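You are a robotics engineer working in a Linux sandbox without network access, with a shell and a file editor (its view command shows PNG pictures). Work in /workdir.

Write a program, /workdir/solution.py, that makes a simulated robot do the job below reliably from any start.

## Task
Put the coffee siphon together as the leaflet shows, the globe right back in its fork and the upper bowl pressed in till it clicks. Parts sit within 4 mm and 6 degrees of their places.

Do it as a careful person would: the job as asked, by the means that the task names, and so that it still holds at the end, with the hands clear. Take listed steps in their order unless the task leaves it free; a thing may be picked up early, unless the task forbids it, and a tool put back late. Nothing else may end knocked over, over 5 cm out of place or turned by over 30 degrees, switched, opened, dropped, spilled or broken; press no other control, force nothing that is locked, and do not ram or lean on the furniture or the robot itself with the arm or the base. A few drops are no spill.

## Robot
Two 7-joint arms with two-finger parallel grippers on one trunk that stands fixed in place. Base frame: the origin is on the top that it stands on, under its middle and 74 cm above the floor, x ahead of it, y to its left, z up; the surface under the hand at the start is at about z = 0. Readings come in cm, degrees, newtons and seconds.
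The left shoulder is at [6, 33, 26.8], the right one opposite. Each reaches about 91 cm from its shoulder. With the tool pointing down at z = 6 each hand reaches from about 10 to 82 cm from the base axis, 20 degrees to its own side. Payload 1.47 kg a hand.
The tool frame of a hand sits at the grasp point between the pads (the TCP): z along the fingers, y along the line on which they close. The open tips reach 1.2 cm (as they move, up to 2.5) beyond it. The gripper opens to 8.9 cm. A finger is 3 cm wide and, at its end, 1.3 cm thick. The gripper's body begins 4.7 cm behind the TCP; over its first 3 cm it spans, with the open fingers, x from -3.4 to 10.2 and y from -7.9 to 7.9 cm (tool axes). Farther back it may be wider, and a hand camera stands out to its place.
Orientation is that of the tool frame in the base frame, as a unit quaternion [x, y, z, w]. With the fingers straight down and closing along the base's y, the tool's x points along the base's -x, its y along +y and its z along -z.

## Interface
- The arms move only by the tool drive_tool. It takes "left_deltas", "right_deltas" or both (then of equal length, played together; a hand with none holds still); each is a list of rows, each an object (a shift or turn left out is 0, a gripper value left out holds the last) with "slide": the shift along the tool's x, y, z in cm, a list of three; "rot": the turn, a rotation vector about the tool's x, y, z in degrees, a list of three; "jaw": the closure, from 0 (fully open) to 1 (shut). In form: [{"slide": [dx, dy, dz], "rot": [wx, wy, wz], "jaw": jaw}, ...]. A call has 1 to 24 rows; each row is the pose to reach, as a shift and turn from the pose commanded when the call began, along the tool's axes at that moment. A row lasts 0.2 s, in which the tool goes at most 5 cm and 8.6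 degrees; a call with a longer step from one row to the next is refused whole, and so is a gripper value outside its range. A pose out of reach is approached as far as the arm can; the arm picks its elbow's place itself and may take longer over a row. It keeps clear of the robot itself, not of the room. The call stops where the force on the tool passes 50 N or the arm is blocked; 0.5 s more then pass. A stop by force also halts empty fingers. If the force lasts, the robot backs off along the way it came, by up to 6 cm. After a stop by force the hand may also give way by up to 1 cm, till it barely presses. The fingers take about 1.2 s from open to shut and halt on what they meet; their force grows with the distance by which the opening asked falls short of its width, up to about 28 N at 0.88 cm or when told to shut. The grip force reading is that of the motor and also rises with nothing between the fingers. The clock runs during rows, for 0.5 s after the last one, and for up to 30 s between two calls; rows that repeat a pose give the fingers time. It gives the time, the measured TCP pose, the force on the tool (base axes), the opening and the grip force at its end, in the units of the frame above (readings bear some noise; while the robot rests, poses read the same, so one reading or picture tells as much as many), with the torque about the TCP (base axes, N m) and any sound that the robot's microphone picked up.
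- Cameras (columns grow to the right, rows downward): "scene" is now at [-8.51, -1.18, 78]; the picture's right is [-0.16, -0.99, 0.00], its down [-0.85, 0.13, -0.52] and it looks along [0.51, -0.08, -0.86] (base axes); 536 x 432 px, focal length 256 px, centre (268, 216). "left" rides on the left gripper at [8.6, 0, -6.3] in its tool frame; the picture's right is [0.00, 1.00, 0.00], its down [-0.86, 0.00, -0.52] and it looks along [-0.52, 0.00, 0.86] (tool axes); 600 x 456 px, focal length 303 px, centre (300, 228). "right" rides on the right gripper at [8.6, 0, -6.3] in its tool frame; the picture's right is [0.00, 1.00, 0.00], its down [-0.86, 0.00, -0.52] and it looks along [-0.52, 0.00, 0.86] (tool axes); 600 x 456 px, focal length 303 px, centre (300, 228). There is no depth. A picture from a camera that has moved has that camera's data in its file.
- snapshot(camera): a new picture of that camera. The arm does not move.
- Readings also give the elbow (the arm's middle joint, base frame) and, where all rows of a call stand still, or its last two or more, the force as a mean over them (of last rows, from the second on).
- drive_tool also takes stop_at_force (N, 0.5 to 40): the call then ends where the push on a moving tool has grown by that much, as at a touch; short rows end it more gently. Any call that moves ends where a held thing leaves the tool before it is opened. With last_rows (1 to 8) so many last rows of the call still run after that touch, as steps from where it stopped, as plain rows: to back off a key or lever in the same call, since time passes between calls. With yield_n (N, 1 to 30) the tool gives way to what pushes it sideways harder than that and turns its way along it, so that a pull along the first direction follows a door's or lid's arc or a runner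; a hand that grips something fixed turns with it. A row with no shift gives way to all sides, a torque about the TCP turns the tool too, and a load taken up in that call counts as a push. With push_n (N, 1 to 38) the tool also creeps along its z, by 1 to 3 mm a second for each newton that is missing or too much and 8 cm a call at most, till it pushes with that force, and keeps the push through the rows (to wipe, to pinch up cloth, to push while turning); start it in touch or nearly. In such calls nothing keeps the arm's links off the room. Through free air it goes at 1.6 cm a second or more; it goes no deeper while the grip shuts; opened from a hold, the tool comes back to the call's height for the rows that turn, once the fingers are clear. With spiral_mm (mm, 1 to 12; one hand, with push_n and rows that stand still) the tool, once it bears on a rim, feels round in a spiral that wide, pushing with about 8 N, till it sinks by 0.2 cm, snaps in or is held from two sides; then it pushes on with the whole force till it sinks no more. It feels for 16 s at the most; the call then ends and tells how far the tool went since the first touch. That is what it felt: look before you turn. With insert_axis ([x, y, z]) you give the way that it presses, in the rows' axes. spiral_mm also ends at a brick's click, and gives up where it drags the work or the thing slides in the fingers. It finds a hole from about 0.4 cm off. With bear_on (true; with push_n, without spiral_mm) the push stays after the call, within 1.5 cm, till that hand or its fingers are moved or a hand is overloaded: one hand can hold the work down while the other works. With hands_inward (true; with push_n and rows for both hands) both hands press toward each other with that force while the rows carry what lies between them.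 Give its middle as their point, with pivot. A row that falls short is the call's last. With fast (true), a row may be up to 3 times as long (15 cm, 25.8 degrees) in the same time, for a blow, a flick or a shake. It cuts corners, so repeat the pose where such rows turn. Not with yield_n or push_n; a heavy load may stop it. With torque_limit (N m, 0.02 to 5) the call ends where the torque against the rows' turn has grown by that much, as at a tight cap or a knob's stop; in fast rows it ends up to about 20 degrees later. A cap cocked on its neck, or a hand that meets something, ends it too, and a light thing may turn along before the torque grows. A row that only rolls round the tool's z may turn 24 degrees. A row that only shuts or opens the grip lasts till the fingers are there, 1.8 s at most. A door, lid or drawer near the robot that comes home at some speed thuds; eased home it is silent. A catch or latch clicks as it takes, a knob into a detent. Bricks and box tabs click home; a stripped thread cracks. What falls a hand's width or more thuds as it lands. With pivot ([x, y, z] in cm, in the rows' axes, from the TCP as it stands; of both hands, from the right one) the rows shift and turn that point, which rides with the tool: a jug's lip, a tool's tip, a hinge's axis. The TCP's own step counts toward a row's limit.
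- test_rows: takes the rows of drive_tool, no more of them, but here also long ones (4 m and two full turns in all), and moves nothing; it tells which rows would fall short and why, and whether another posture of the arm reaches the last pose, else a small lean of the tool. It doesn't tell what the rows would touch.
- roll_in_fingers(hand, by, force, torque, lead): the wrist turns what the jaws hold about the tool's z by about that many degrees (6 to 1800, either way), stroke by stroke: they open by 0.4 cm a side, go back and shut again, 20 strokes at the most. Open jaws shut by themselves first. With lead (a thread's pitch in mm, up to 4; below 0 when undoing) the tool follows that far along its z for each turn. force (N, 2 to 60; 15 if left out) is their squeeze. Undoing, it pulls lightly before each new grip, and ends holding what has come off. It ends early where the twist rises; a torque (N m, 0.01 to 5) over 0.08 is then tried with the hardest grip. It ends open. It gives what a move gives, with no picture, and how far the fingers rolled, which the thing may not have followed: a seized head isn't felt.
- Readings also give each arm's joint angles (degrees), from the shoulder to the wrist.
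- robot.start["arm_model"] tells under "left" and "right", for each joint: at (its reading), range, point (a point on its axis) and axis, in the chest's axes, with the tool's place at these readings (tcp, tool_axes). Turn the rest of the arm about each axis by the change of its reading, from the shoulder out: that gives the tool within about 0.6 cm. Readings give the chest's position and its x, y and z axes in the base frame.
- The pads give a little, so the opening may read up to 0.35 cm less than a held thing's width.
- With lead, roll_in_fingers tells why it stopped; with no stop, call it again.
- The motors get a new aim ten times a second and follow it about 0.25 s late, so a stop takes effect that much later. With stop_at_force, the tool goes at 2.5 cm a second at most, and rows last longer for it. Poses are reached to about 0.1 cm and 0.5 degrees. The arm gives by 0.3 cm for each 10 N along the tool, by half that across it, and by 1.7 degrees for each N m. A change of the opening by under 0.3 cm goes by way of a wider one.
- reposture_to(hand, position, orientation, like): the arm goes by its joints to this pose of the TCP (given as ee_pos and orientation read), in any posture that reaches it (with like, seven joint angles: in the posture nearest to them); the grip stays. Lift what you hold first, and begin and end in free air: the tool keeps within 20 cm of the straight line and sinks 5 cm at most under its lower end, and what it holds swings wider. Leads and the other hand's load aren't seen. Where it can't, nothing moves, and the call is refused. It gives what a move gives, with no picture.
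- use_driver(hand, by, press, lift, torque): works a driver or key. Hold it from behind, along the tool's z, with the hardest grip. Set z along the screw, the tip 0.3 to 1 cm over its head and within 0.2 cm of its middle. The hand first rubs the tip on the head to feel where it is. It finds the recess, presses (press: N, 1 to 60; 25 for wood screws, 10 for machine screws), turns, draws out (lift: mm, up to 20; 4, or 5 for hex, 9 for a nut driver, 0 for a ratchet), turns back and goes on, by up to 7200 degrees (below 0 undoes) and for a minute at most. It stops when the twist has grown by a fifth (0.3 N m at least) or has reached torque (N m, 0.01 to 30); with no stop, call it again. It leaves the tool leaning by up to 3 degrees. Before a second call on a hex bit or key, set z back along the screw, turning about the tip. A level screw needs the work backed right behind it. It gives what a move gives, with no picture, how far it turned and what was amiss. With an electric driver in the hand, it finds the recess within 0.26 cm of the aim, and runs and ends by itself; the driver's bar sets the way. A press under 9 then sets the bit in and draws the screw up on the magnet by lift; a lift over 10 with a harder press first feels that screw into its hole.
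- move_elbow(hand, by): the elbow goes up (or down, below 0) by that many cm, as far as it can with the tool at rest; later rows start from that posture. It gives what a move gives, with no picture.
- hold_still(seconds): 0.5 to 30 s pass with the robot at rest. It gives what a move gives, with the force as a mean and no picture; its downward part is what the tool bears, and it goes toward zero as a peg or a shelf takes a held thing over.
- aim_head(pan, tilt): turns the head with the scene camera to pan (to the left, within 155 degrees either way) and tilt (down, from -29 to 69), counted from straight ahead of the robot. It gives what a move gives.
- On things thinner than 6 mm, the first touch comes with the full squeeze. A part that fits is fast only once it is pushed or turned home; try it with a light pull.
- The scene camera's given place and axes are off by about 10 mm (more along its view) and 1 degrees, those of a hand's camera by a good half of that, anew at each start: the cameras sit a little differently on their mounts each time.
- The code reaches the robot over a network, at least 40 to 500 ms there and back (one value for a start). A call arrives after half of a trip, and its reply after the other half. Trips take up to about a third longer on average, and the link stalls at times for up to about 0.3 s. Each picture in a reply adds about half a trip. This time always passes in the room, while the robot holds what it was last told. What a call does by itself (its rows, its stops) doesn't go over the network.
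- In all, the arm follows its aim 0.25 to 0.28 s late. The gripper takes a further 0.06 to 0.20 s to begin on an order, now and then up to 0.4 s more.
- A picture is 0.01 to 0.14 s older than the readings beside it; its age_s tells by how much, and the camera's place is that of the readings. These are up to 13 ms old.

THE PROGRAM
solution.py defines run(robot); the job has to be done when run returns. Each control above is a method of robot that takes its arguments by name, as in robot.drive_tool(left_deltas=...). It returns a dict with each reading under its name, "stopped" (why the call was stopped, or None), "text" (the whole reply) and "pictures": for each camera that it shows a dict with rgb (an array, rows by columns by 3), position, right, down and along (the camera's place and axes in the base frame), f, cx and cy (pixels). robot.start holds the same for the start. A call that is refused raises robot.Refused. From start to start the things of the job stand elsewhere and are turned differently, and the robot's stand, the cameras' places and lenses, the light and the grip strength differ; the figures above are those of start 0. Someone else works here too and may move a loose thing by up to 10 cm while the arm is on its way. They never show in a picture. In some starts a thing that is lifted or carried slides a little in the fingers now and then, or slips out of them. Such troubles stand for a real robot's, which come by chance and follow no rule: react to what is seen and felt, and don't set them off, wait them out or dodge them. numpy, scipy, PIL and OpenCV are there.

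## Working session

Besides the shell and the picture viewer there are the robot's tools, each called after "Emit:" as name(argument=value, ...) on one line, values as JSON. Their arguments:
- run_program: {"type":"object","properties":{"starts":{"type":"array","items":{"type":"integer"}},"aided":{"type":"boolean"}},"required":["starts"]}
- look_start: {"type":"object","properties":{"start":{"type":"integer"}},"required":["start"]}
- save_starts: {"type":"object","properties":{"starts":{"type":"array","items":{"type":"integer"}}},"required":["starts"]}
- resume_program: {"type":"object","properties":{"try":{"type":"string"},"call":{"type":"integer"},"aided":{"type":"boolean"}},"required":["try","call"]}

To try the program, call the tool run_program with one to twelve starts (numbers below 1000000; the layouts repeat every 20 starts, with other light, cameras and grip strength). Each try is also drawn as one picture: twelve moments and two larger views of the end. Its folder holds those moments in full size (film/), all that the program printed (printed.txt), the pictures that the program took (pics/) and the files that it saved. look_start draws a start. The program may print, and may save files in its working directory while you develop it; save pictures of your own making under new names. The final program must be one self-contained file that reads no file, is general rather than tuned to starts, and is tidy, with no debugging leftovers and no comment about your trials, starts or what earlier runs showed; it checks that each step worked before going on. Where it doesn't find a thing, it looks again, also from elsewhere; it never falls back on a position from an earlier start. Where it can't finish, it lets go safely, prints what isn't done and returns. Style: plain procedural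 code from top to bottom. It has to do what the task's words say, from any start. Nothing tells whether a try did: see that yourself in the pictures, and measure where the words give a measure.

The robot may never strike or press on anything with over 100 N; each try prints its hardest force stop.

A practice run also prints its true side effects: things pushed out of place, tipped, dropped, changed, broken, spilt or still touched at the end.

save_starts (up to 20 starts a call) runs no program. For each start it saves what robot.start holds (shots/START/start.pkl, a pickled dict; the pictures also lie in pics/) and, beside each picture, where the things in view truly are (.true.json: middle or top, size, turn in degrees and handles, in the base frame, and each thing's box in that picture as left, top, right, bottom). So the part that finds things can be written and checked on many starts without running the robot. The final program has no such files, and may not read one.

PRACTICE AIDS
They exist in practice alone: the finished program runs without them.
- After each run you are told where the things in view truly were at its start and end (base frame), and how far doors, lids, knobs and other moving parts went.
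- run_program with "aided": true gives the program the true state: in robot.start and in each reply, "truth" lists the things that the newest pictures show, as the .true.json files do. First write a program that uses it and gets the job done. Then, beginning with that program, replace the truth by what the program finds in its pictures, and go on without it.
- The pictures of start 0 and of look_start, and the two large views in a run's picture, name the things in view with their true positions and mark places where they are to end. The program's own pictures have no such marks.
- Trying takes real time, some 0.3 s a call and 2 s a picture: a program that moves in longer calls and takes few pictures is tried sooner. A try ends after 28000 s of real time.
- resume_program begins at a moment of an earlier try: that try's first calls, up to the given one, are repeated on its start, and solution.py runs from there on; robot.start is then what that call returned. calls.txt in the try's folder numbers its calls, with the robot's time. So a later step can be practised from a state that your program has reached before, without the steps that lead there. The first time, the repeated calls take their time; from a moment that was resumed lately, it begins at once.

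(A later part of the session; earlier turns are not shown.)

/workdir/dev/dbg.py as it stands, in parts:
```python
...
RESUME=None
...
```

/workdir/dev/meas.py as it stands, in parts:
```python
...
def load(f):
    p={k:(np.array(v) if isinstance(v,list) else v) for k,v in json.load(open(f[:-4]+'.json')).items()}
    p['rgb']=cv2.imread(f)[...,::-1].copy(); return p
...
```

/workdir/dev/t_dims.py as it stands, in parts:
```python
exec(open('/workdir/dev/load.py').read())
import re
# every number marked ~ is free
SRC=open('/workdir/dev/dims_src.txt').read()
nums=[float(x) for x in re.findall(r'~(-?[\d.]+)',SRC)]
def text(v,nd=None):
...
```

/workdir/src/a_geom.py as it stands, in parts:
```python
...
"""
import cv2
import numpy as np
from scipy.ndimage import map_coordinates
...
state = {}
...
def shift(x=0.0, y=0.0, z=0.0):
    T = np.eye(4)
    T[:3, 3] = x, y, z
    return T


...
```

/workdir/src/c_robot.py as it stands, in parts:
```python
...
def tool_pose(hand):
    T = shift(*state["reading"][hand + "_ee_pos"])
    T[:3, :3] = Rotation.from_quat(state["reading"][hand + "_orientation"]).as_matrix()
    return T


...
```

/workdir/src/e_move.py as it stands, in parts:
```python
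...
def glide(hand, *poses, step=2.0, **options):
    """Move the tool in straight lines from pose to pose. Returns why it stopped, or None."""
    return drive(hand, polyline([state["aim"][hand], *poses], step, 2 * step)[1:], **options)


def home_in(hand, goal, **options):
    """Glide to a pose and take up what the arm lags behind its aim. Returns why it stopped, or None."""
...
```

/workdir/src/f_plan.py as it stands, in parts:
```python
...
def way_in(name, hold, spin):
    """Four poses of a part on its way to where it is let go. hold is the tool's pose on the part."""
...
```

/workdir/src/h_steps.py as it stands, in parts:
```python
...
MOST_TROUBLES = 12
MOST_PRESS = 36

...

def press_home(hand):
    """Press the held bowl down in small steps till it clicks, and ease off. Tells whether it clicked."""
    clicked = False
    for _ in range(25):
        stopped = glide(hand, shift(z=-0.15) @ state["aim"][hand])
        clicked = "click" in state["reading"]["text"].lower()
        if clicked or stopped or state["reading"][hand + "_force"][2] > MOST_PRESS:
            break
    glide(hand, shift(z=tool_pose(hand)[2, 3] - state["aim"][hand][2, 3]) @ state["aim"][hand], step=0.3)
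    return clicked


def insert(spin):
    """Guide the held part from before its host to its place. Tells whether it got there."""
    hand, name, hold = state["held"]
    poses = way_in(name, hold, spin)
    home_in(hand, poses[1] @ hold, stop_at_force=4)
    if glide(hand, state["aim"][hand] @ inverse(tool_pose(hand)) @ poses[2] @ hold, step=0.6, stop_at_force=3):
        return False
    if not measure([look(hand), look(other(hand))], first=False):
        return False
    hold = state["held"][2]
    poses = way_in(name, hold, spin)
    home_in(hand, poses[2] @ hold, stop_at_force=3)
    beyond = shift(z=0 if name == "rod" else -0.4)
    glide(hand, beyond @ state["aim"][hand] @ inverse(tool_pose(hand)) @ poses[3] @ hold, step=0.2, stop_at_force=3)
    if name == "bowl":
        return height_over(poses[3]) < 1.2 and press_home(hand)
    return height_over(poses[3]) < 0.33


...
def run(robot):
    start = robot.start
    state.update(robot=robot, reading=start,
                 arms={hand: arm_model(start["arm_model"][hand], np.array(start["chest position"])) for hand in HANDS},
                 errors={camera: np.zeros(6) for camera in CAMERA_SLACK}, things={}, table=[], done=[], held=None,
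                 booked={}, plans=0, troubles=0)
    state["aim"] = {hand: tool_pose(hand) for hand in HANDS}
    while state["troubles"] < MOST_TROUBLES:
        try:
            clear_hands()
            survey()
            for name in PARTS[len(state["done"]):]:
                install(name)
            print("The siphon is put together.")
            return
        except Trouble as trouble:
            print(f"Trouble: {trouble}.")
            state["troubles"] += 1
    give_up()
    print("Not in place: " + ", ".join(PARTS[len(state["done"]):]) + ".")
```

```bash
cd /workdir && cat src/e_move.py src/f_plan.py
```

```text
# ---------------------------------------------------------------- moving

CAMERA = shift(8.6, 0, -6.3) @ turn(y=-31.2) @ turn(z=90)


def surroundings(*without):
    return {name: T for name, T in state["things"].items() if name not in without}


def call(control, **arguments):
    """Use one of the robot's controls and keep its readings."""
    try:
        reply = getattr(state["robot"], control)(**arguments)
    except state["robot"].Refused as refusal:
        raise Trouble(f"{control} was refused: {refusal}") from refusal
    if "left_ee_pos" in reply:
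        state["reading"] = reply
        if state["held"]:
            hand, name, hold = state["held"]
            state["things"][name] = tool_pose(hand) @ inverse(hold)
    return reply


def pause(seconds=0.5):
    call("hold_still", seconds=seconds)


def check_hold():
    """Make sure that the part which is being carried is still between the fingers."""
    if state["held"]:
        hand, name, _ = state["held"]
        if state["reading"][hand + "_grip_force"] < 12 or state["reading"].get("stopped"):
            pause(1.5)
        if opening(hand) < 0.4 or state["reading"][hand + "_grip_force"] < 5:
            state["held"] = None
            del state["things"][name]
            raise Trouble(f"the {name} is no longer in the fingers")


def drive(hand, poses, **options):
    """Move the tool through the poses, one row each. Returns why it stopped, or None."""
    for first in range(0, len(poses), 24):
        part = poses[first:first + 24]
        twists = [to_twist(inverse(state["aim"][hand]) @ T) for T in part]
        rows = [{"slide": d[:3].tolist(), "rot": d[3:].tolist()} for d in twists]
        stopped = call("drive_tool", **{hand + "_deltas": rows}, **options)["stopped"]
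        if not stopped and (abs(to_twist(inverse(part[-1]) @ tool_pose(hand))) > [2, 2, 2, 5, 5, 5]).any():
            stopped = "out of reach"
        state["aim"][hand] = tool_pose(hand) if stopped else part[-1]
        check_hold()
        if stopped:
            return stopped
    return None


def glide(hand, *poses, step=2.0, **options):
    """Move the tool in straight lines from pose to pose. Returns why it stopped, or None."""
    return drive(hand, polyline([state["aim"][hand], *poses], step, 2 * step)[1:], **options)


def home_in(hand, goal, **options):
    """Glide to a pose and take up what the arm lags behind its aim. Returns why it stopped, or None."""
    stopped = glide(hand, goal, **options)
    for _ in range(3):
        miss = inverse(tool_pose(hand)) @ goal
        if stopped or (abs(to_twist(miss)) < [0.04, 0.04, 0.04, 0.25, 0.25, 0.25]).all():
            break
        stopped = glide(hand, state["aim"][hand] @ miss, **options)
    return stopped


def set_opening(hand, width):
    call("drive_tool", **{hand + "_deltas": [{"jaw": float(np.clip(1 - width / OPEN, 0, 1))}]})


def travel(hand, goal, route):
    """Take the arm along a route in joint space, to end with its tool at the goal."""
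    stops = []
    for a, b in zip(route, route[1:]):
        stops += list(np.linspace(a, b, int(abs(b - a).max() / 60) + 2)[1:])
    for k, q in enumerate(stops):
        T = goal if k == len(stops) - 1 else chain(hand, q)[0][0]
        stopped = call("reposture_to", hand=hand, position=T[:3, 3].tolist(), like=q.tolist(),
                       orientation=Rotation.from_matrix(T[:3, :3]).as_quat().tolist())["stopped"]
        state["aim"][hand] = tool_pose(hand) if stopped else T
        check_hold()
        if stopped:
            raise Trouble(f"the {hand} arm stopped: {stopped}")


def go_to_one_of(hand, poses):
    """Take the empty hand to the easiest of the poses. Tells whether there was one."""
    things, balls = surroundings(), hand_balls(opening(hand))
    poses = poses[world_gap(moved(poses, balls), things) > 2.5]
    ranked = rank_postures(hand, poses[:, None], things, joints(hand), 6)[:3] if len(poses) else []
    k, route = first_route([(cost, hand, q[0], balls) for cost, _, q in ranked], things)
    if route:
        travel(hand, poses[ranked[k][1]], route)
    return bool(route)


def view_poses(target, away, leans, bearings, rolls=range(0, 360, 30)):
    """Tool poses that aim the hand's camera at a point, leaning from straight above toward the bearings."""
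    return np.array([shift(*target) @ turn(z=b) @ turn(y=lean) @ shift(z=away) @ turn(z=r - b) @ turn(x=180)
                     for lean in leans for b in bearings for r in rolls]) @ inverse(CAMERA)


def park(hand):
    """Fold an arm away, high and to its own side, with its camera on the table there."""
    side = 1 if hand == "left" else -1
    for x, y in ((36, 48), (46, 36), (20, 52)):
        poses = view_poses((x, side * y, 0), 58, [20], [side * 130])
        if np.linalg.norm((tool_pose(hand) @ CAMERA - poses[0] @ CAMERA)[:3, 3]) < 2 or go_to_one_of(hand, poses):
            return


def withdraw(hand):
    """Draw a hand, with what it holds, out from among the things and up."""
    tool, balls = tool_pose(hand), carried_balls(hand)
    things = surroundings("unseen", *(state["held"] or ())[1:2])
    if tool[2, 3] > 40 and world_gap(moved(tool[None], balls), things)[0] > 2.5:
        return
    frame = state["things"].get("stand", np.eye(4))
    ways = [-tool[:3, 2]] + [(frame @ turn(z=a))[:3, 0] + 0.04 * UP for a in range(0, 360, 45)]
    rise, choices = shift(z=max(34 - tool[2, 3], 9)), []
    for out in [0 * UP] + [far * way for far in (4, 8, 14) for way in ways]:
        corners = [shift(*out) @ tool, rise @ shift(*out) @ tool]
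        path = polyline([tool, *corners], 1.5, 1)[1:]
        postures, kept = follow(hand, joints(hand)[None], path[None, ::3])
        gaps = np.r_[world_gap(moved(path, balls), things), arm_gap(hand, postures[0], things)]
        choices.append((np.sum(np.maximum(0.5 - gaps, 0) ** 2) + 0.02 * np.linalg.norm(out) + 0.5 * (not kept[0]),
                        corners))
    corners = min(choices, key=lambda choice: choice[0])[1]
    glide(hand, corners[0], shift(z=6) @ corners[0], stop_at_force=8)
    glide(hand, shift(z=corners[1][2, 3] - state["aim"][hand][2, 3]) @ state["aim"][hand], step=3)


# ---------------------------------------------------------------- ways to take a part and to put it in

HOST = {"burner": "stand", "globe": "stand", "bowl": "globe", "rod": "bowl", "lid": "bowl"}
SEAT = {"burner": BASE_TOP, "globe": FORK_TOP - COLLAR_LOW, "bowl": GLOBE_TOP - BOWL_SEAT,
        "rod": BOWL_RIM - ROD_SUNK - ROD_TOP, "lid": BOWL_RIM - LID_SEAT}
BURNER_LEAN = 7


def grip(width, height, inset, tilt, cost=0.0, final=True):
    """A hold across a part's axis, whose point at this height lies inset from the fingertips.

    tilt: the hand's angle from the axis, above 0 with its camera underneath.
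    final: whether the part can be put in with this hold, and not only be moved on the table.
    """
    pose = shift(z=height) @ turn(y=tilt) @ turn(x=180) @ shift(z=inset - tip_depth(width))
    return {"width": width, "pose": pose, "cost": cost, "final": final}


GRIPS = {
    "burner": [grip(4.9, 2.5, 0.9, 42, 0.5), grip(4.9, 2.45, 0.85, -66)]
    + [grip(4.9, 1.9, 1.0, t, abs(t) / 30, final=False) for t in (0, -25, 25, -50, 50)],
    "globe": [grip(4.92, 10.9, 1.0, 0)] + [grip(4.92, 11.2, 0.95, t, 5) for t in (-20, 20)]
    + [grip(4.92, 11.55, 0.9, t, 7) for t in (-85, -60, 60, 85)]
    + [grip(4.92, 10.5, 1.2, t, 6, final=False) for t in (-80, -55, 55, 80)],
    "bowl": [grip(5.84, 15.2, 1.5, t, abs(abs(t) - 80) / 40) for t in (-95, -75, -55, 55, 75, 95)]
    + [grip(5.84, 17.3, 1.2, t, 2.5) for t in (-90, -70, 70, 90)]
    + [grip(3.1, 7.5, 0.75, t, 1, final=False) for t in (-105, -90, -70, 70, 90, 105)]
    + [grip(1.16, 6.0, 0.8, t, 2.5, final=False) for t in (-90, 90)]
    + [grip(1.16, 4.5, 0.7, t, 3.5, final=False) for t in (-70, 70)],
    "rod": [grip(1.3, 11.8, 0.9, 0)] + [grip(1.3, 12.0, 0.8, t, 5) for t in (-25, 25)]
    + [grip(1.3, 12.3, 0.35, t, 6) for t in (-90, 90)],
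    "lid": [grip(1.78, 2.5, 0.9, 0)] + [grip(1.78, 2.8, 0.7, t, 5) for t in (-20, 20)]
    + [grip(6.16, 1.9, 0.8, t, 7) for t in (-95, -80, 80, 95)] + [grip(6.16, 0.8, 0.7, 150, 7, final=False)],
}


def seat(name):
    """Where a part belongs, with the x axis of the stand."""
    host = state["things"][HOST[name]]
    z = host[:3, 2]
    y = unit(np.cross(z, state["things"]["stand"][:3, 0]))
    T = host.copy()
    T[:3, :3] = np.array([np.cross(y, z), y, z]).T
    return T @ shift(z=SEAT[name])


def between(poses, counts):
    """A path through the poses with so many steps from each to the next."""
    out = [poses[0]]
    for a, b, n in zip(poses, poses[1:], counts):
        d = to_twist(inverse(a) @ b)
        out += [a @ from_twist(d * k / n) for k in range(1, n + 1)]
    return np.array(out)


def hold_on(T, tool):
    """The tool's pose on a part, with the part's frame spun about its axis as in the grips."""
    hold = inverse(T) @ tool
    return turn(z=-np.degrees(np.arctan2(hold[0, 1], -hold[1, 1]))) @ hold


def way_in(name, hold, spin):
    """Four poses of a part on its way to where it is let go. hold is the tool's pose on the part."""
    T, spun = seat(name), turn(z=spin)
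    if name == "burner":
        side = -np.sign(hold[0, 2])
        lean = shift(2.45 * side) @ turn(y=BURNER_LEAN * side) @ shift(-2.45 * side)
        return np.array([T @ spun @ shift(side * x, 0, z) @ lean for x, z in ((6, 5), (4, 0.9), (0, 0.9), (0, 0))])
    if name == "globe":
        return np.array([T @ shift(x, 0, z) @ spun for x, z in ((8, 4), (7.5, 0.35), (0, 0.35), (0, 0))])
    fingers_on_rim = ROD_SUNK + ROD_TOP - apply(hold, finger_balls(1.3)[:, :3])[:, 2].min()
    heights = {"bowl": (13, 11, 2.5, 0), "rod": (15.5, 14, 6, fingers_on_rim + 0.35), "lid": (6, 3, 1.2, 0)}[name]
    return np.array([T @ shift(z=z) @ spun for z in heights])


def way_out(name, tool, far):
    """Where the open hand draws back to from a part that it has put in."""
    if name == "burner":
        return shift(*(-far * unit(tool[:3, 2] * [1, 1, 0]) + UP)) @ tool
    return shift(z=0.5) @ tool @ shift(z=-far)


def squeeze_cost(gap):
    return 2.5 * np.maximum(1.2 - gap, 0) ** 2 + 0.2 * np.maximum(3 - gap, 0)


def ways_to_put(name, hold, width, spins=None):
    """Tool paths that put a part in and leave it, as (cost, path, spin)."""
    things, found = surroundings(name), []
    strangers = surroundings(*PARTS[:PARTS.index(name) + 1], "stand")
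    balls, load = hand_balls(width + 0.8), thing_balls(name)
    for spin in spins or np.arange(0, 360, 7.5 if name == "burner" else 15):
        poses = way_in(name, hold, spin) @ hold
        for first, far in ((poses[0], 7), (shift(z=2) @ poses[1], 4.5)):
            path = between([first, *poses[1:], way_out(name, poses[-1], far)], (2, 4, 1, 3))
            palm = world_gap(moved(path, PALM), things).min()
            if palm < 0.35 or world_gap(moved(path, balls), things).min() < 0.03:
                continue
            gap = min(palm, world_gap(moved(path[:8] @ inverse(hold), load), strangers).min())
            if gap > 0.35:
                found.append((squeeze_cost(gap) + (7 - far) / 2, path, spin))
                break
    return found


def own_side_first(hand, ways):
    """The ways, with more cost on those in which the wrist crosses over into the other arm's view."""
    side = 1 if hand == "left" else -1
    return [(cost + 2 * max(side * path[7][1, 2], 0), path, spin) for cost, path, spin in ways]


def free_spots(name, tilt_like, count):
    """Poses in which a part can rest on free table, upright or as it does now, the roomiest first."""
    rests = [pose for k, pose in enumerate(RESTING[name]) if k == 0 or abs(pose[2, 2] - tilt_like[2, 2]) < 0.3]
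    sides_in = -ConvexHull(state["table"]).equations
    grid = np.mgrid[6:80:3, -54:55:3].reshape(2, -1).T
    grid = grid[(grid @ sides_in[:, :2].T + sides_in[:, 2]).min(1) > 2]
    poses = np.array([shift(x, y) @ turn(z=a) @ pose for pose in rests for x, y in grid
                      for a in (range(0, 360, 30) if pose[2, 2] < 0.99 else [0])])
    points = apply(poses, thing_balls(name)[::5, :3])
    inside = (points[..., :2] @ sides_in[:, :2].T + sides_in[:, 2]).min((1, 2))
    posts = np.array([MAST[0], column_balls("left")[0], column_balls("right")[0]])
    from_posts = np.linalg.norm(points[:, :, None, :2] - posts[:, :2], axis=-1).min((1, 2)) - 10
    gap = distance(surroundings(name, "unseen"), points.reshape(-1, 3), 9).reshape(len(poses), -1).min(1)
    room = np.min([gap, from_posts, 3 * inside + 4, 0 * gap + 9], 0)
    worth = room + 4 * (poses[:, 2, 2] > 0.99) - np.linalg.norm(poses[:, :2, 3] - tilt_like[:2, 3], axis=1) / 20
    spots = []
    for pose in poses[[i for i in np.argsort(-worth) if room[i] > 1]]:
        if all(np.linalg.norm(pose[:3, 3] - s[:3, 3]) + angle_between(pose[:3, 2], s[:3, 2]) / 10 > 8 for s in spots):
            spots.append(pose)
            if len(spots) == count:
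                break
    return spots


def ways_to_set_down(name, hold, width, spots):
    """Tool paths that set a part down at one of the spots and leave it, as (cost, path, spot)."""
    things, found, balls = surroundings(name, "unseen"), [], hand_balls(width + 1.0)
    for k, spot in enumerate(spots):
        tools = np.array([spot @ turn(z=spin) @ hold for spin in range(0, 360, 15)])
        for tool in tools[(tools[:, 2, 2] < 0.12) & (abs(tools[:, 2, 1]) < 0.3)]:
            path = between([shift(z=9) @ tool, tool, shift(z=1) @ tool @ shift(z=-7)], (3, 2))
            if world_gap(moved(path, balls), things).min() > 0.15:
                found.append((squeeze_cost(world_gap(moved(path, PALM), things).min()) + 0.4 * k + 4 * abs(tool[2, 1]),
                              path, spot))
    return found


def ways_clear(name, T, tool, balls):
    """The shortest ways by which a hand gets a part that it holds clear of the others, as (cost, poses)."""
    things, load, found = surroundings(name), thing_balls(name), []
    at_first = np.minimum(distance(things, apply(T, load[:, :3])) - 0.15, 0.4)
    floor = -3.0 if at_first.min() < -0.6 and T[2, 2] > 0.8 else np.minimum(at_first, 0.4)
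    ahead = T[:3, 2] if T[2, 2] < 0.9 else state["things"]["stand"][:3, 0]
    height = 14 if name in ("bowl", "rod") and T[2, 3] > 7.5 else 8
    for far in (0, 2, 4, 6, 8, 11, 14):
        for a in np.arctan2(ahead[1], ahead[0]) + np.arange(8 if far else 1) * np.pi / 4:
            x, y = far * np.cos(a), far * np.sin(a)
            moves = between([np.eye(4), shift(z=0.5), shift(x, y, 0.5), shift(x, y, height)], (1, 6, 6))
            gaps = distance(things, apply(moves @ T, load[:, :3]).reshape(-1, 3)).reshape(len(moves), -1)
            if (gaps >= floor).all() and world_gap(moved(moves @ tool, balls), things).min() > 0.15:
                found.append((0.3 * far + squeeze_cost(gaps[8:].min()) / 3 * bool(far), moves[[1, 7, 13]] @ tool))
        if found:
            break
    return found


def ways_to_take(name, T, hold):
    """Tool paths that take a thing and lift it, as (cost, path, opening on the way there)."""
    things, found = surroundings(name), []
    shut = hand_balls(hold["width"])
    tools = np.array([T @ turn(z=spin) @ hold["pose"] for spin in range(0, 360, 15)])
    tools = tools[tools[:, 2, 2] < (0.1 if T[2, 3] > 10 else -0.2)]
    for tool in tools[world_gap(moved(tools, shut), things) > 0.2] if len(tools) else []:
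        best = None
        for extra, before in [(e, b) for e in (2.6, 1.2) for b in (tool @ shift(z=-7), shift(z=7) @ tool)]:
            width = min(hold["width"] + extra, OPEN)
            balls = moved(between([before, tool], [5]), hand_balls(width))
            gap = world_gap(balls, things).min()
            cost = squeeze_cost(gap) + (2.6 - extra) * 0.7
            if gap > 0.2 and (not best or cost < best[0] - 0.05) and world_gap(balls[:-1], {name: T}).min() > 0.2:
                best = cost, before, width
        roll = abs(np.degrees(np.arcsin(tool[2, 1])))
        for cost, poses in ways_clear(name, T, tool, shut) if best else []:
            found.append((best[0] + cost + roll / 15 + hold["cost"],
                          between([best[1], tool, *poses], (2, 1, 3, 2)), best[2]))
    return found


def best_postures(hand, ways, things, tries=8):
    """The ways that the arm can follow, as (cost, way, postures), the best first."""
    if not ways:
        return []
    ranked = rank_postures(hand, np.array([way[1] for way in ways]), things, joints(hand), tries)
    return sorted([(cost + ways[i][0], ways[i], q) for cost, i, q in ranked], key=lambda entry: entry[0])


def plans_to_take(name, T, spots=None):
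    """Ways to take a part so that the same hand can put it in, or set it down at one of the spots.

    Each is (cost, hand, hold, way, postures), and the best comes first.
    """
    plans = []
    for hold in sorted(GRIPS[name], key=lambda hold: hold["cost"]):
        if (spots is None and not hold["final"]) or (plans and plans[0][0] < hold["cost"] + 2):
            continue
        takes = ways_to_take(name, T, hold)
        if not takes:
            continue
        if spots is None:
            onward = ways_to_put(name, hold["pose"], hold["width"])
        else:
            onward = ways_to_set_down(name, hold["pose"], hold["width"], spots)
        for hand in HANDS:
            ends = best_postures(hand, onward, surroundings(name))
            if ends:
                spare = ends[min(3, len(ends) - 1)][0] + 2 / len(ends)
                plans += [(cost + spare, hand, hold, way, q)
                          for cost, way, q in best_postures(hand, takes, surroundings())[:3]]
        plans.sort(key=lambda plan: plan[0])
    return plans
```

```bash
cd /workdir && cat src/g_look.py; cat dev/dbg.py; cat build.sh; cat dev/load.py
```

```text
# ---------------------------------------------------------------- looking

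# For the left hand, and mirrored for the right: the point aimed at, the camera's lean, bearing and roll.
OVERVIEWS = (((50, 0), 15, 135, 90), ((42, 20), 12, 60, 180), ((22, 0), 20, 45, 260))
SEARCH_ORDER = FIXTURES + ("burner", "lid", "globe", "bowl", "rod")
CLOSE_REACHES = (8, 6, 4, 3, 2, 2)


def look(camera):
    pause()
    check_hold()
    return as_picture(camera, call("snapshot", camera=camera)["pictures"][camera])


def look_round(hand, marks, count, seen_from, distances=(24, 32, 42), leans=(45, 60, 72)):
    """Pictures by one hand's camera from different sides, on which the marks show.

    seen_from: the directions of earlier pictures, to which those of the new ones are added.
    """
    point, pictures = marks.mean(0), []
    balls = np.r_[MAST, arm_balls(*chain(other(hand), joints(other(hand))))[0], column_balls("left"),
                  column_balls("right"), moved(tool_pose(other(hand)), PALM[PALM[:, 3] > 0])]
    poses = np.concatenate([view_poses(point, d, leans, range(0, 360, 20), range(0, 360, 45)) for d in distances])
    poses = poses.reshape(-1, 8, 4, 4)
    ways = (poses[:, 0] @ CAMERA)[:, :3, 3] - point
    shown = in_sight(np.repeat(point + ways, len(marks), 0), np.tile(marks, (len(ways), 1)),
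                     surroundings("unseen"), balls, 3.3).reshape(len(ways), -1).mean(1)
    for _ in range(count):
        sameness = np.max([0 * shown] + [(unit(ways[:, :2]) @ unit(way[:2])) ** 2 for way in seen_from[-2:]], 0)
        order = np.argsort(0.4 * sameness + np.linalg.norm(ways, axis=1) / 100 - shown)
        if not any(go_to_one_of(hand, poses[group].reshape(-1, 4, 4))
                   for group in np.split(order, [6, 12, 20, 30, 42, 58, 80, 110])):
            break
        pictures.append(look(hand))
        seen_from.append(pictures[-1]["pose"][:3, 3] - point)
    return pictures


def axis_marks(T, low, high):
    return apply(T, np.linspace(low, high, 5)[:, None] * UP)


def in_place(pictures, name):
    """Measure a part that has been put in. Tells whether it sits in its place; None if it doesn't show."""
    place = seat(name)
    things, support = fit(pictures, {**surroundings("unseen"), name: place}, {name: adrift(name, place, 0.5, 4)},
                          CLOSE_REACHES)
    share, sought = support[name]
    if sought < 20:
        return None
    off = centre_of(name, things[name]) - centre_of(name, place)
    good = (share > 0.75 * ENOUGH[name] and np.hypot(*off[:2]) < 0.35 and abs(off[2]) < 0.35
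            and angle_between(things[name][:3, 2], UP) < 5)
    state["things"][name] = shift(*off[:2]) @ place if good else things[name]
    return good


def check_done(pictures):
    """Count only those parts as done that the pictures don't show to be out of place."""
    for k, name in enumerate(state["done"]):
        if in_place(pictures, name) is False:
            print(f"The {name} is out of its place.")
            del state["done"][k:]
            return


def overview(swing):
    """Pictures of the whole table from the head and from both hands, whose bearings are swung by so much."""
    call("aim_head", pan=0, tilt=62)
    pictures = [look("scene")]
    for hand, side in zip(HANDS, (1, -1)):
        pictures.append(look(hand))
        for (x, y), lean, bearing, roll in OVERVIEWS:
            rolls = [90 + side * (roll + d) for d in (-20, 0, 20)]
            if go_to_one_of(hand, view_poses((x, side * y, 0), 54 + 12 * ("bowl" in state["done"]),
                                             [lean + abs(swing) / 6], [side * (bearing + swing)], rolls)):
                pictures.append(look(hand))
        if state["done"]:
            pictures += look_round(hand, axis_marks(state["things"]["stand"], 4, 8 * len(state["done"])), 1,
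                                   [p["pose"][:3, 3] - state["things"]["stand"][:3, 3] for p in pictures[-5:-4]],
                                   distances=(42, 50), leans=(40, 50))
        park(hand)
    return pictures


def survey():
    """Find every thing anew, and learn the cameras' errors the first time."""
    state["things"]["unseen"] = np.eye(4)
    cameras, pictures = () if state["table"] else tuple(CAMERA_SLACK), []
    for swing in (0, 60):
        pictures += overview(swing + state["troubles"] * 25 % 50 - 10 * bool(state["troubles"]))
        for name in FIXTURES:
            if not (name in state["things"] and recognise(pictures, name, [state["things"][name]])):
                find(pictures, name, cameras if name != "leaflet" else ())
        if "stand" not in state["things"]:
            continue
        check_done(pictures)
        loose = [name for name in SEARCH_ORDER if name in PARTS and name not in state["done"]]
        for name in set(loose) & set(state["things"]):
            recognise(pictures, name, [state["things"][name]])
        for name in loose:
            if name not in state["things"]:
                find(pictures, name)
        if all(name in state["things"] for name in SEARCH_ORDER):
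            break
    if "stand" not in state["things"]:
        raise Trouble("the stand is nowhere to be seen")
    del state["things"]["unseen"]
    if cameras:
        loose = {name: on_table(name, T) for name, T in surroundings("leaflet").items()}
        state["things"] = fit(pictures, state["things"], loose, (5, 4, 3, 2, 2), cameras)[0]
        feet = [apply(T, thing_balls(name)[:, :3]) for name, T in state["things"].items()]
        feet = np.concatenate(feet + [column_balls(hand)[:, :3] for hand in HANDS] + [[[0, 0, 0]]])
        state["table"] = feet[feet[:, 2] < 1, :2].tolist()




# ======== DEV ONLY
import pickle,time,builtins
np.set_printoptions(precision=2,suppress=True,linewidth=200,legacy='1.25')
NAMES={'siphon stand':'stand','spirit burner':'burner','glass globe':'globe','filter rod':'rod','siphon lid':'lid','upper bowl':'bowl','leaflet':'leaflet','wooden bowl rest':'rest'}
TRUTH={};N=[0];LAST=[0];LOG=[];T0=time.time();VERB=[0]
def P(*a): builtins.print(f"[{N[0]} t{state['reading']['time_s']:.0f} p{len(LOG)}]",*a,flush=True)
def print(*a): P('##',*a)
def rd(h):
    r=state['reading']; return f"w{r[h+'_gripper_width']} g{r[h+'_grip_force']} F{r[h+'_force']} M{r[h+'_moment']} z{r[h+'_ee_pos'][2]}"
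def txt(r): return [l for l in r['text'].split('\n') if l and not l.startswith(('left_','right_','chest','head','time','left joints','right joints','stopped'))]
_call=call
def call(control,**a):
    N[0]+=1; r=_call(control,**a); LAST[0]=r
    for t in r.get('truth') or []: TRUTH[NAMES.get(t['name'],t['name'])]=t
    h=a.get('hand') or ('left' if 'left_deltas' in a else 'right')
    if control in('drive_tool','reposture_to','hold_still') and (r.get('stopped') or txt(r) or VERB[0]): P('   ',control,h,rd(h),str(r.get('stopped'))[:90],txt(r))
    return r
_look=look
def look(c):
    p=_look(c); q=dict(p); q['image']=None; q['rgb']=cv2.imencode('.png',LAST[0]['pictures'][c]['rgb'])[1]
    LOG.append(dict(pic=q,things=dict(state['things']),truth=dict(TRUTH),held=state['held'],errors=dict(state['errors']),done=list(state['done']),reading={k:v for k,v in state['reading'].items() if k not in('pictures','text')})); return p
def tr(n,T=None):
    if n not in TRUTH or (T is None and n not in state['things']): return ''
    t=TRUTH[n]; T=state['things'][n] if T is None else T
    return f"err{centre_of(n,T)-np.array(t['centre'])} tilt {angle_between(T[:3,2],UP):.1f}/{t['tilt']}"
SUP=[None]
_fit=fit
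def fit(*a,**k):
    r=_fit(*a,**k); SUP[0]=r; return r
def sup(): return ' '.join(f'{n}:{s:.2f}/{c:.0f}' for n,(s,c) in SUP[0][1].items())
def wrap(name,before=None,after=None):
    f=globals()[name]
    def g(*a,**k):
        b=before(*a,**k) if before else None
        try: r=f(*a,**k)
        except Trouble as e:
            if name in('confirm','measure'): P('  ',name,'raised',sup())
            raise
        if after: after(r,b,*a,**k)
        return r
    globals()[name]=g
def tilt_of(p): return np.degrees(np.arctan2(-p[0,2],-p[2,2]))
def save(tag): pickle.dump({k:v for k,v in state.items() if k!='robot'},open(f'state_{tag}.pkl','wb'))
wrap('survey',None,lambda r,b:P('survey',state['done'],' '.join(f"{n}{centre_of(n,T).round(1)}@{angle_between(T[:3,2],UP):.0f}" for n,T in state['things'].items()),f'real {time.time()-T0:.0f}'))
wrap('install',lambda n:(P('INSTALL',n,f'real {time.time()-T0:.0f}'),save(N[0])))
wrap('take',lambda n,pl:pl and P(' take',n,pl[0][1],f"cost {pl[0][0]:.1f} tilt {tilt_of(pl[0][2]['pose']):.0f} w {pl[0][3][2]:.1f}"),lambda r,b,n,pl:P('  lifted',rd(state['held'][0])))
wrap('confirm',lambda p,n:state['things'][n],lambda r,b,p,n:P('  confirm',sup(),centre_of(n,state['things'][n])-centre_of(n,b),tr(n)))
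wrap('bring',None,lambda r,b,w:P('  brought',f'{r[0][0]:.1f}',r[0][2] if np.isscalar(r[0][2]) else r[0][2][:3,3],rd(state['held'][0])))
wrap('measure',lambda p,first:(state['held'][2],state['things'][HOST[state['held'][1]]]),lambda r,b,p,first:P('  measure',r,len(p),sup(),'slid',to_twist(state['held'][2]@inverse(b[0]))[[0,1,2,4]] if 0 else to_twist(inverse(b[0])@state['held'][2])[[0,1,2,4]],'host',(state['things'][HOST[state['held'][1]]]-b[1])[:3,3],tr(state['held'][1])))
wrap('insert',None,lambda r,b,spin:P('  insert',r,rd(state['held'][0]),'off',to_twist(inverse(way_in(state['held'][1],state['held'][2],spin)[3])@state['things'][state['held'][1]])[:5]))
wrap('in_place',None,lambda r,b,p,n:P('  in_place',n,r,len(p),sup(),centre_of(n,SUP[0][0][n])-centre_of(n,seat(n)),f"{angle_between(SUP[0][0][n][:3,2],UP):.1f}",tr(n,SUP[0][0][n])))
wrap('press_home',lambda h:VERB.__setitem__(0,1),lambda r,b,h:VERB.__setitem__(0,0))
wrap('move_aside',None,lambda r,b,*a:P(' aside',a,r))
wrap('recognise',None,lambda r,b,p,n,c,*a:(not r or state['troubles']) and c and P('  recognise',n,r,len(c),sup()))
_run=run
def run(robot):
    try:
        if RESUME:
            state.update(pickle.load(open(RESUME,'rb')),robot=robot,reading=robot.start); N[0]=int(RESUME.split('_')[-1][:-4])
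            for n in PARTS[len(state['done']):]: install(n)
        else: _run(robot)
    finally:
        pickle.dump(LOG,open('log.pkl','wb')); P(f'real {time.time()-T0:.0f}')
RESUME=None
MOST_TROUBLES=3
#!/bin/bash
cd /workdir; cat src/[a-z]_*.py > solution.py
[ "$1" = dbg ] && cat dev/dbg.py >> solution.py
[ -n "$2" ] && echo "RESUME='$2'" >> solution.py
python3 -c "exec(open('/workdir/solution.py').read())" && wc -l solution.py
import sys,glob,pickle,json,time
sys.path.insert(0,'/workdir/dev')
for _f in sorted(glob.glob('/workdir/src/[a-z]_*.py')): exec(compile(open(_f).read(),_f,'exec'))
np.set_printoptions(precision=2, suppress=True, linewidth=170)
def start_of(s): return pickle.load(open(f'/workdir/shots/{s}/start.pkl','rb'))
def truth_of(s):
    T={}
    for c in ['scene','left','right']:
        for t in json.load(open(f'/workdir/shots/{s%20}/pics/000_{c}.true.json'))['things']: T[t['name']]=t
    return T
exec(open('/workdir/dev/truth.py').read())
from mont import mont
def load_data(d):
    D=pickle.load(open(d+'/data.pkl','rb')); st=D['start']
    state.clear(); state.update(arms={h:arm_model(st['arm_model'][h],np.array(st['chest position'])) for h in HANDS},booked={},held=None,done=[],reading=st,plans=0,errors={c:np.zeros(6) for c in ('scene','left','right')})
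    pics=[]
    for l in D['log']:
        state['reading']=l['reading']; p=as_picture(l['cam'],l['pic']); p['tag']=l['tag']; p['rgb']=l['pic']['rgb']; p['reading']=l['reading']; pics.append(p)
    return D,pics
def overlay(p,things,names=None,z=2,crop=None,gain=1.4):
    im=cv2.resize(np.clip(p['rgb'][...,::-1]*float(gain),0,255).astype('uint8'),None,fx=z,fy=z,interpolation=cv2.INTER_CUBIC); allp=[]
    for n in names or things:
        i=contours([p],n,things)[0]; px=project(p,apply(things[n],SHAPES[n]['edges'][i,0]))[0]
        for u,v in (px+.5)*z-.5: cv2.circle(im,(int(round(u)),int(round(v))),1 if z>2 else 0,(0,0,255) if z>2 else (0,255,255),-1)
    if crop:
        c=(project(p,np.array([crop[0]]))[0][0]*z).astype(int); h=crop[1]
        im=cv2.copyMakeBorder(im,h,h,h,h,cv2.BORDER_CONSTANT); c=np.clip(c,0,[600*z,456*z]); im=im[c[1]:c[1]+2*h,c[0]:c[0]+2*h]
    return im

def load_log(d):
    L=pickle.load(open(d+'/log.pkl','rb'))
    for l in L: l['pic']['image']=cv2.GaussianBlur(l['pic']['rgb'].astype('float32'),(0,0),.6)
    state['errors']=dict(L[-1]['errors']); return L
```

```bash
cd /workdir && python3 - <<'EOF'
import re
p='src/a_geom.py'; s=open(p).read()
s=s.replace("import cv2\nimport numpy","import re\n\nimport cv2\nimport numpy"); open(p,'w').write(s)
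p='src/e_move.py'; s=open(p).read()
s=s.replace('''        state["reading"] = reply
''','''        state["reading"] = reply
        state["sounds"] += re.findall(r"heard: (.*)", reply["text"])
'''); open(p,'w').write(s)
p='src/h_steps.py'; s=open(p).read()
a=s.index("def press_home"); b=s.index("def insert")
s=s[:a]+'''def clicked():
    return any("snap" in sound or "click" in sound for sound in state["sounds"])


def press_home(hand):
    """Press the held bowl down in small steps till it has clicked and sits firm, and ease off."""
    for _ in range(15):
        push = state["reading"][hand + "_force"][2]
        if push > (FIRM_PRESS if clicked() else MOST_PRESS) or glide(hand, shift(z=-0.12) @ state["aim"][hand]):
            break
    glide(hand, shift(z=tool_pose(hand)[2, 3] - state["aim"][hand][2, 3]) @ state["aim"][hand], step=0.3)
    return clicked()


'''+s[b:]
s=s.replace("MOST_PRESS = 36","FIRM_PRESS, MOST_PRESS = 5, 22")
s=s.replace('''    poses = way_in(name, hold, spin)
    home_in(hand, poses[1] @ hold, stop_at_force=4)''','''    poses, state["sounds"] = way_in(name, hold, spin), []
    home_in(hand, poses[1] @ hold, stop_at_force=4)''')
s=s.replace("booked={}, plans=0, troubles=0)","booked={}, sounds=[], plans=0, troubles=0)")
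open(p,'w').write(s)
p='dev/dbg.py'; s=open(p).read()
s=s.replace("state.update(pickle.load(open(RESUME,'rb')),robot=robot,reading=robot.start);","state.update(pickle.load(open(RESUME,'rb')),robot=robot,reading=robot.start,sounds=[]);")
open(p,'w').write(s)
EOF
./build.sh dbg /workdir/runs/016_start42/state_212.pkl; sed -n 208,216p runs/016_start42/calls.txt | cut -c1-150
```

```text
1711 solution.py
208 339.4 s reposture_to
209 341.2 s reposture_to
210 343.1 s reposture_to
211 345.0 s reposture_to
212 347.8 s reposture_to
213 356.1 s drive_tool
214 357.8 s reposture_to
215 360.2 s reposture_to
216 361.3 s hold_still
```

Emit:
resume_program(try="016_start42", call=212, aided=true)

```text
start 42: the program ran to its end; ended at 593 s after 155 calls; force stops 0; side effects: none; picture: runs/017_start42/film.png
truly, at the start (base frame, cm): siphon stand middle [33.3, -14.4, 8.9], turned 122.0 degrees; spirit burner middle [62.9, -15.2, 2.3], turned -23.0 degrees; glass globe middle [58.3, -31.6, 5.6], turned -59.0 degrees; filter rod middle [32.7, 17.6, 12.1], turned 100.0 degrees; siphon lid middle [16.7, 10.0, 1.6], turned 85.0 degrees; upper bowl middle [56.8, -2.8, 2.5], turned 35.0 degrees; leaflet middle [44.4, -52.3, 13.3], turned 137.0 degrees; wooden bowl rest middle [33.5, 13.2, 5.2], turned 100.0 degrees
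truly, at the end (base frame, cm): siphon stand middle [33.3, -14.4, 8.9], turned 122.0 degrees; spirit burner middle [35.1, -13.4, 3.7], turned -12.0 degrees; glass globe middle [35.1, -13.4, 12.5], turned -25.0 degrees; siphon lid middle [35.2, -13.4, 29.0], turned 42.0 degrees; upper bowl middle [35.1, -13.4, 18.4], turned -145.0 degrees; leaflet middle [44.4, -52.3, 13.3], turned 137.0 degrees
07, -0.04] z23.99 None []
[258 t419 p7]     drive_tool right w5.88 g25.9 F[0.5, 0.2, 0.3] M[-0.04, 0.0, 0.0] z24.0 None []
[258 t419 p7]   insert True w5.88 g25.9 F[0.5, 0.2, 0.3] M[-0.04, 0.0, 0.0] z24.0 off [-0.04 -0.1   0.15 -0.12  0.16]
[264 t426 p9]   in_place bowl True 2 bowl:0.67/219 [0.12 0.02 0.07] 0.3 err[ 0.24 -0.14 -0.14] tilt 0.3/0
[267 t433 p9] INSTALL rod real 501
[267 t433 p9]  take rod right cost 2.5 tilt -0 w 3.9
[272 t441 p10]   confirm rod:0.73/55 [-0.1   0.13  0.  ] err[-0.02  0.08 -0.05] tilt 0.0/0
[275 t445 p11]   confirm rod:0.72/64 [ 0.05  0.02 -0.  ] err[ 0.03  0.1  -0.05] tilt 0.0/0
[278 t453 p11]   lifted w1.29 g27.5 F[0.6, 0.0, -0.3] M[0.01, -0.02, 0.0] z27.33
[279 t456 p11]   brought 0.0 165 w1.29 g27.8 F[-0.2, -0.5, 0.0] M[0.01, -0.01, 0.0] z43.64
[295 t483 p14]   measure True 3 rod:0.51/235 bowl:0.63/286 slid [-0.12  0.    0.03  0.84] host [-0.15  0.1   0.2 ] err[ 0.02 -0.01 -0.  ] tilt 1.0/1
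[301 t490 p16]   measure True 2 rod:0.54/137 bowl:0.61/187 slid [-0.   -0.    0.05 -0.29] host [-0.06 -0.04  0.01] err[0.02 0.06 0.03] tilt 0.3/1
[306 t498 p16]   insert True w1.29 g28.0 F[0.0, -0.1, -0.2] M[0.01, 0.03, -0.01] z31.05 off [ 0.09 -0.02  0.04  0.01 -0.09]
[312 t506 p18]   in_place rod True 2 rod:0.67/104 [-0.09  0.04 -0.22] 0.5 err[-0.14  0.05  0.19] tilt 0.5/0
[316 t514 p18] INSTALL lid real 598
[316 t514 p18]  take lid right cost 2.8 tilt -0 w 4.4
[321 t521 p19]   confirm lid:0.80/105 [-0.05  0.09  0.  ] err[ 0.07  0.04 -0.05] tilt 0.0/0
[324 t524 p20]   confirm lid:0.82/107 [ 0.04 -0.    0.  ] err[ 0.11  0.04 -0.05] tilt 0.0/0
[327 t533 p20]   lifted w1.86 g28.3 F[-0.1, 0.6, 0.0] M[-0.01, -0.01, 0.02] z12.11
[329 t537 p20]   brought 0.0 120 w1.86 g27.9 F[0.5, 0.0, -0.7] M[0.0, -0.03, 0.0] z37.59
[344 t562 p23]   measure True 3 lid:0.39/223 bowl:0.56/290 slid [-0.12 -0.1   0.15 -0.04] host [ 0.16 -0.16 -0.07] err[-0.01  0.08  0.16] tilt 0.1/0
[353 t572 p25]   measure True 2 lid:0.57/133 bowl:0.54/187 slid [-0.   -0.01  0.01 -0.08] host [-0.01 -0.05 -0.02] err[-0.02  0.04  0.19] tilt 0.7/1
[358 t578 p25]     drive_tool right w1.86 g27.7 F[-0.6, -0.1, 0.0] M[-0.02, 0.0, 0.01] z31.45 stopped in row 8 (right hand): the force on the tool changed by as much as was asked; the  []
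[359 t581 p25]   insert True w1.86 g27.7 F[-0.1, 0.4, 1.1] M[0.02, 0.04, -0.03] z31.46 off [-0.1  -0.03  0.12 -0.34 -0.02]
[365 t588 p27]   in_place lid True 2 lid:0.69/199 [ 0.05 -0.01  0.09] 1.0 err[0.03 0.09 0.11] tilt 1.0/0
[367 t593 p27] real 705
```

View /workdir/runs/017_start42/film.png

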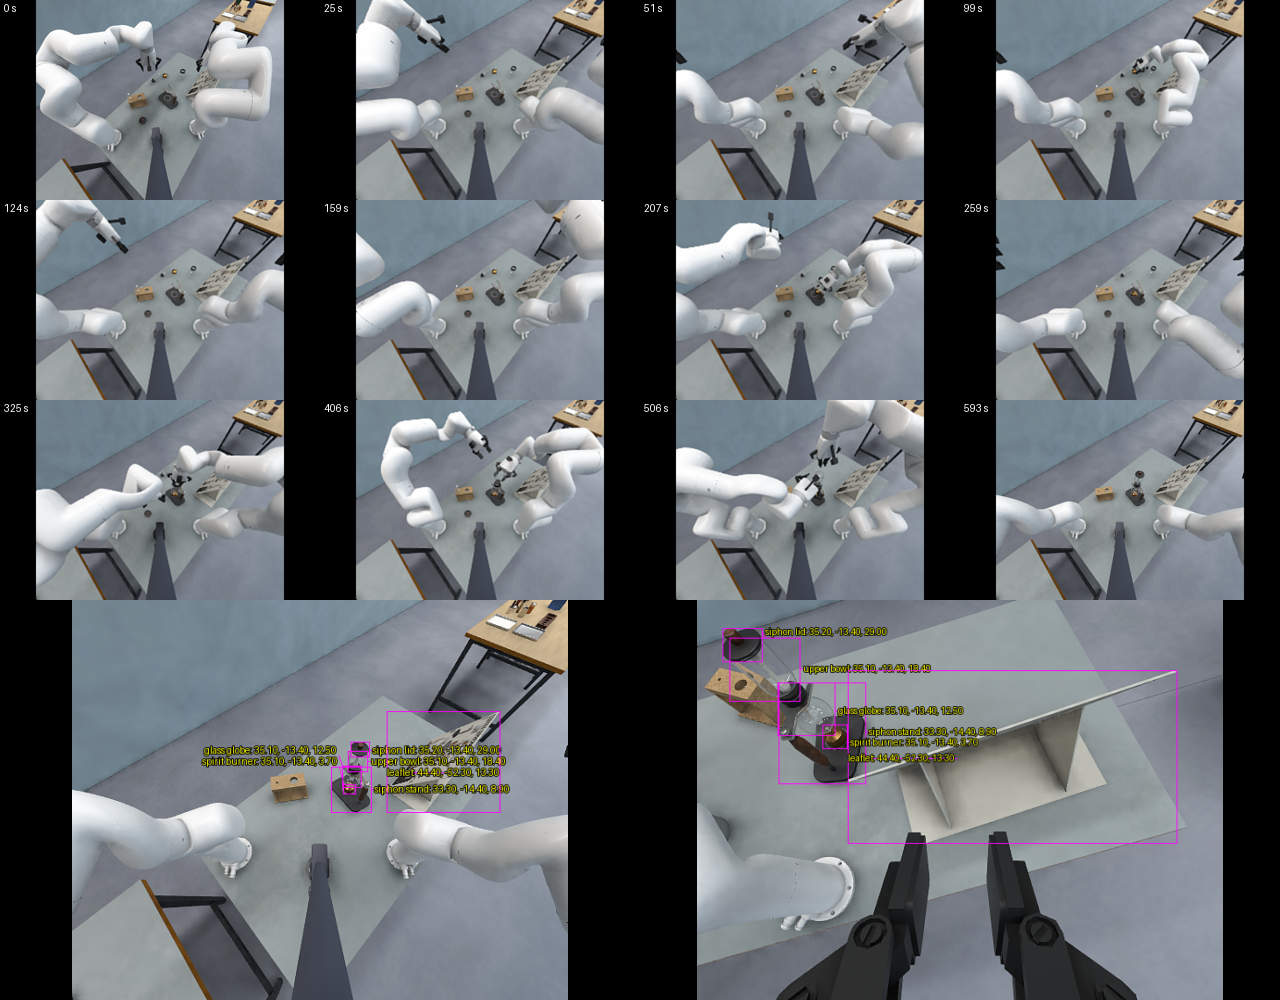

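```bash
cd /workdir && cut -c1-220 runs/017_start42/printed.txt | head -24; ls runs/017_start42/pics | tail -30; ls runs/017_start42/film
```

```text
[212 t346 p0] INSTALL bowl real 382
[212 t346 p0]  take bowl right cost 3.1 tilt -75 w 8.4
[217 t356 p1]   confirm bowl:0.68/138 [0.05 0.04 0.09] err[-0.01  0.14  0.05] tilt 79.3/79
[220 t360 p2]   confirm bowl:0.64/128 [0.03 0.01 0.06] err[0.02 0.15 0.11] tilt 79.4/79
[223 t369 p2]   lifted w5.93 g27.2 F[-0.2, 0.4, -1.2] M[0.0, -0.02, 0.0] z12.19
[229 t380 p2]   brought 0.0 105 w5.93 g26.7 F[-0.3, 0.9, 0.1] M[0.01, 0.0, 0.05] z36.59
[242 t398 p5]   measure True 3 bowl:0.64/324 globe:0.64/263 slid [ 0.08  0.01 -0.04  0.21] host [ 0.   -0.09  0.03] err[ 0.13 -0.07 -0.14] tilt 0.2/1
[251 t408 p7]   measure True 2 bowl:0.67/203 globe:0.62/130 slid [ 0.16 -0.01  0.11 -0.41] host [ 0.01 -0.    0.02] err[ 0.14 -0.11  0.02] tilt 0.4/1
[254 t414 p7]     drive_tool right w5.88 g25.3 F[0.4, -0.2, -1.7] M[-0.07, 0.02, 0.02] z24.0 stopped in row 14 (right hand): the force on the tool changed by as much as was asked; the ['heard: snap']
[256 t417 p7]     drive_tool right w5.88 g26.3 F[-0.5, -0.7, 2.4] M[-0.06, -0.01, -0.02] z24.0 None []
[257 t418 p7]     drive_tool right w5.88 g26.3 F[-1.4, -0.6, 6.7] M[-0.13, 0.07, -0.04] z23.99 None []
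[258 t419 p7]     drive_tool right w5.88 g25.9 F[0.5, 0.2, 0.3] M[-0.04, 0.0, 0.0] z24.0 None []
[258 t419 p7]   insert True w5.88 g25.9 F[0.5, 0.2, 0.3] M[-0.04, 0.0, 0.0] z24.0 off [-0.04 -0.1   0.15 -0.12  0.16]
[264 t426 p9]   in_place bowl True 2 bowl:0.67/219 [0.12 0.02 0.07] 0.3 err[ 0.24 -0.14 -0.14] tilt 0.3/0
[267 t433 p9] INSTALL rod real 501
[267 t433 p9]  take rod right cost 2.5 tilt -0 w 3.9
[272 t441 p10]   confirm rod:0.73/55 [-0.1   0.13  0.  ] err[-0.02  0.08 -0.05] tilt 0.0/0
[275 t445 p11]   confirm rod:0.72/64 [ 0.05  0.02 -0.  ] err[ 0.03  0.1  -0.05] tilt 0.0/0
[278 t453 p11]   lifted w1.29 g27.5 F[0.6, 0.0, -0.3] M[0.01, -0.02, 0.0] z27.33
[279 t456 p11]   brought 0.0 165 w1.29 g27.8 F[-0.2, -0.5, 0.0] M[0.01, -0.01, 0.0] z43.64
[295 t483 p14]   measure True 3 rod:0.51/235 bowl:0.63/286 slid [-0.12  0.    0.03  0.84] host [-0.15  0.1   0.2 ] err[ 0.02 -0.01 -0.  ] tilt 1.0/1
[301 t490 p16]   measure True 2 rod:0.54/137 bowl:0.61/187 slid [-0.   -0.    0.05 -0.29] host [-0.06 -0.04  0.01] err[0.02 0.06 0.03] tilt 0.3/1
[306 t498 p16]   insert True w1.29 g28.0 F[0.0, -0.1, -0.2] M[0.01, 0.03, -0.01] z31.05 off [ 0.09 -0.02  0.04  0.01 -0.09]
[312 t506 p18]   in_place rod True 2 rod:0.67/104 [-0.09  0.04 -0.22] 0.5 err[-0.14  0.05  0.19] tilt 0.5/0
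326_left.json
326_left.png
335_left.json
335_left.png
339_right.json
339_right.png
341_left.json
341_left.png
350_right.json
350_right.png
352_left.json
352_left.png
362_right.json
362_right.png
365_right.json
365_right.png
374_right.json
374_right.png
380_left.json
380_left.png
387_left.json
387_left.png
394_right.json
394_right.png
396_left.json
396_left.png
406_right.json
406_right.png
408_left.json
408_left.png
00_0s.png
01_25s.png
02_51s.png
03_99s.png
04_124s.png
05_159s.png
06_207s.png
07_259s.png
08_325s.png
09_406s.png
10_506s.png
11_593s.png
```

```bash
cd /workdir && ./build.sh dbg
```

```text
1710 solution.py
```

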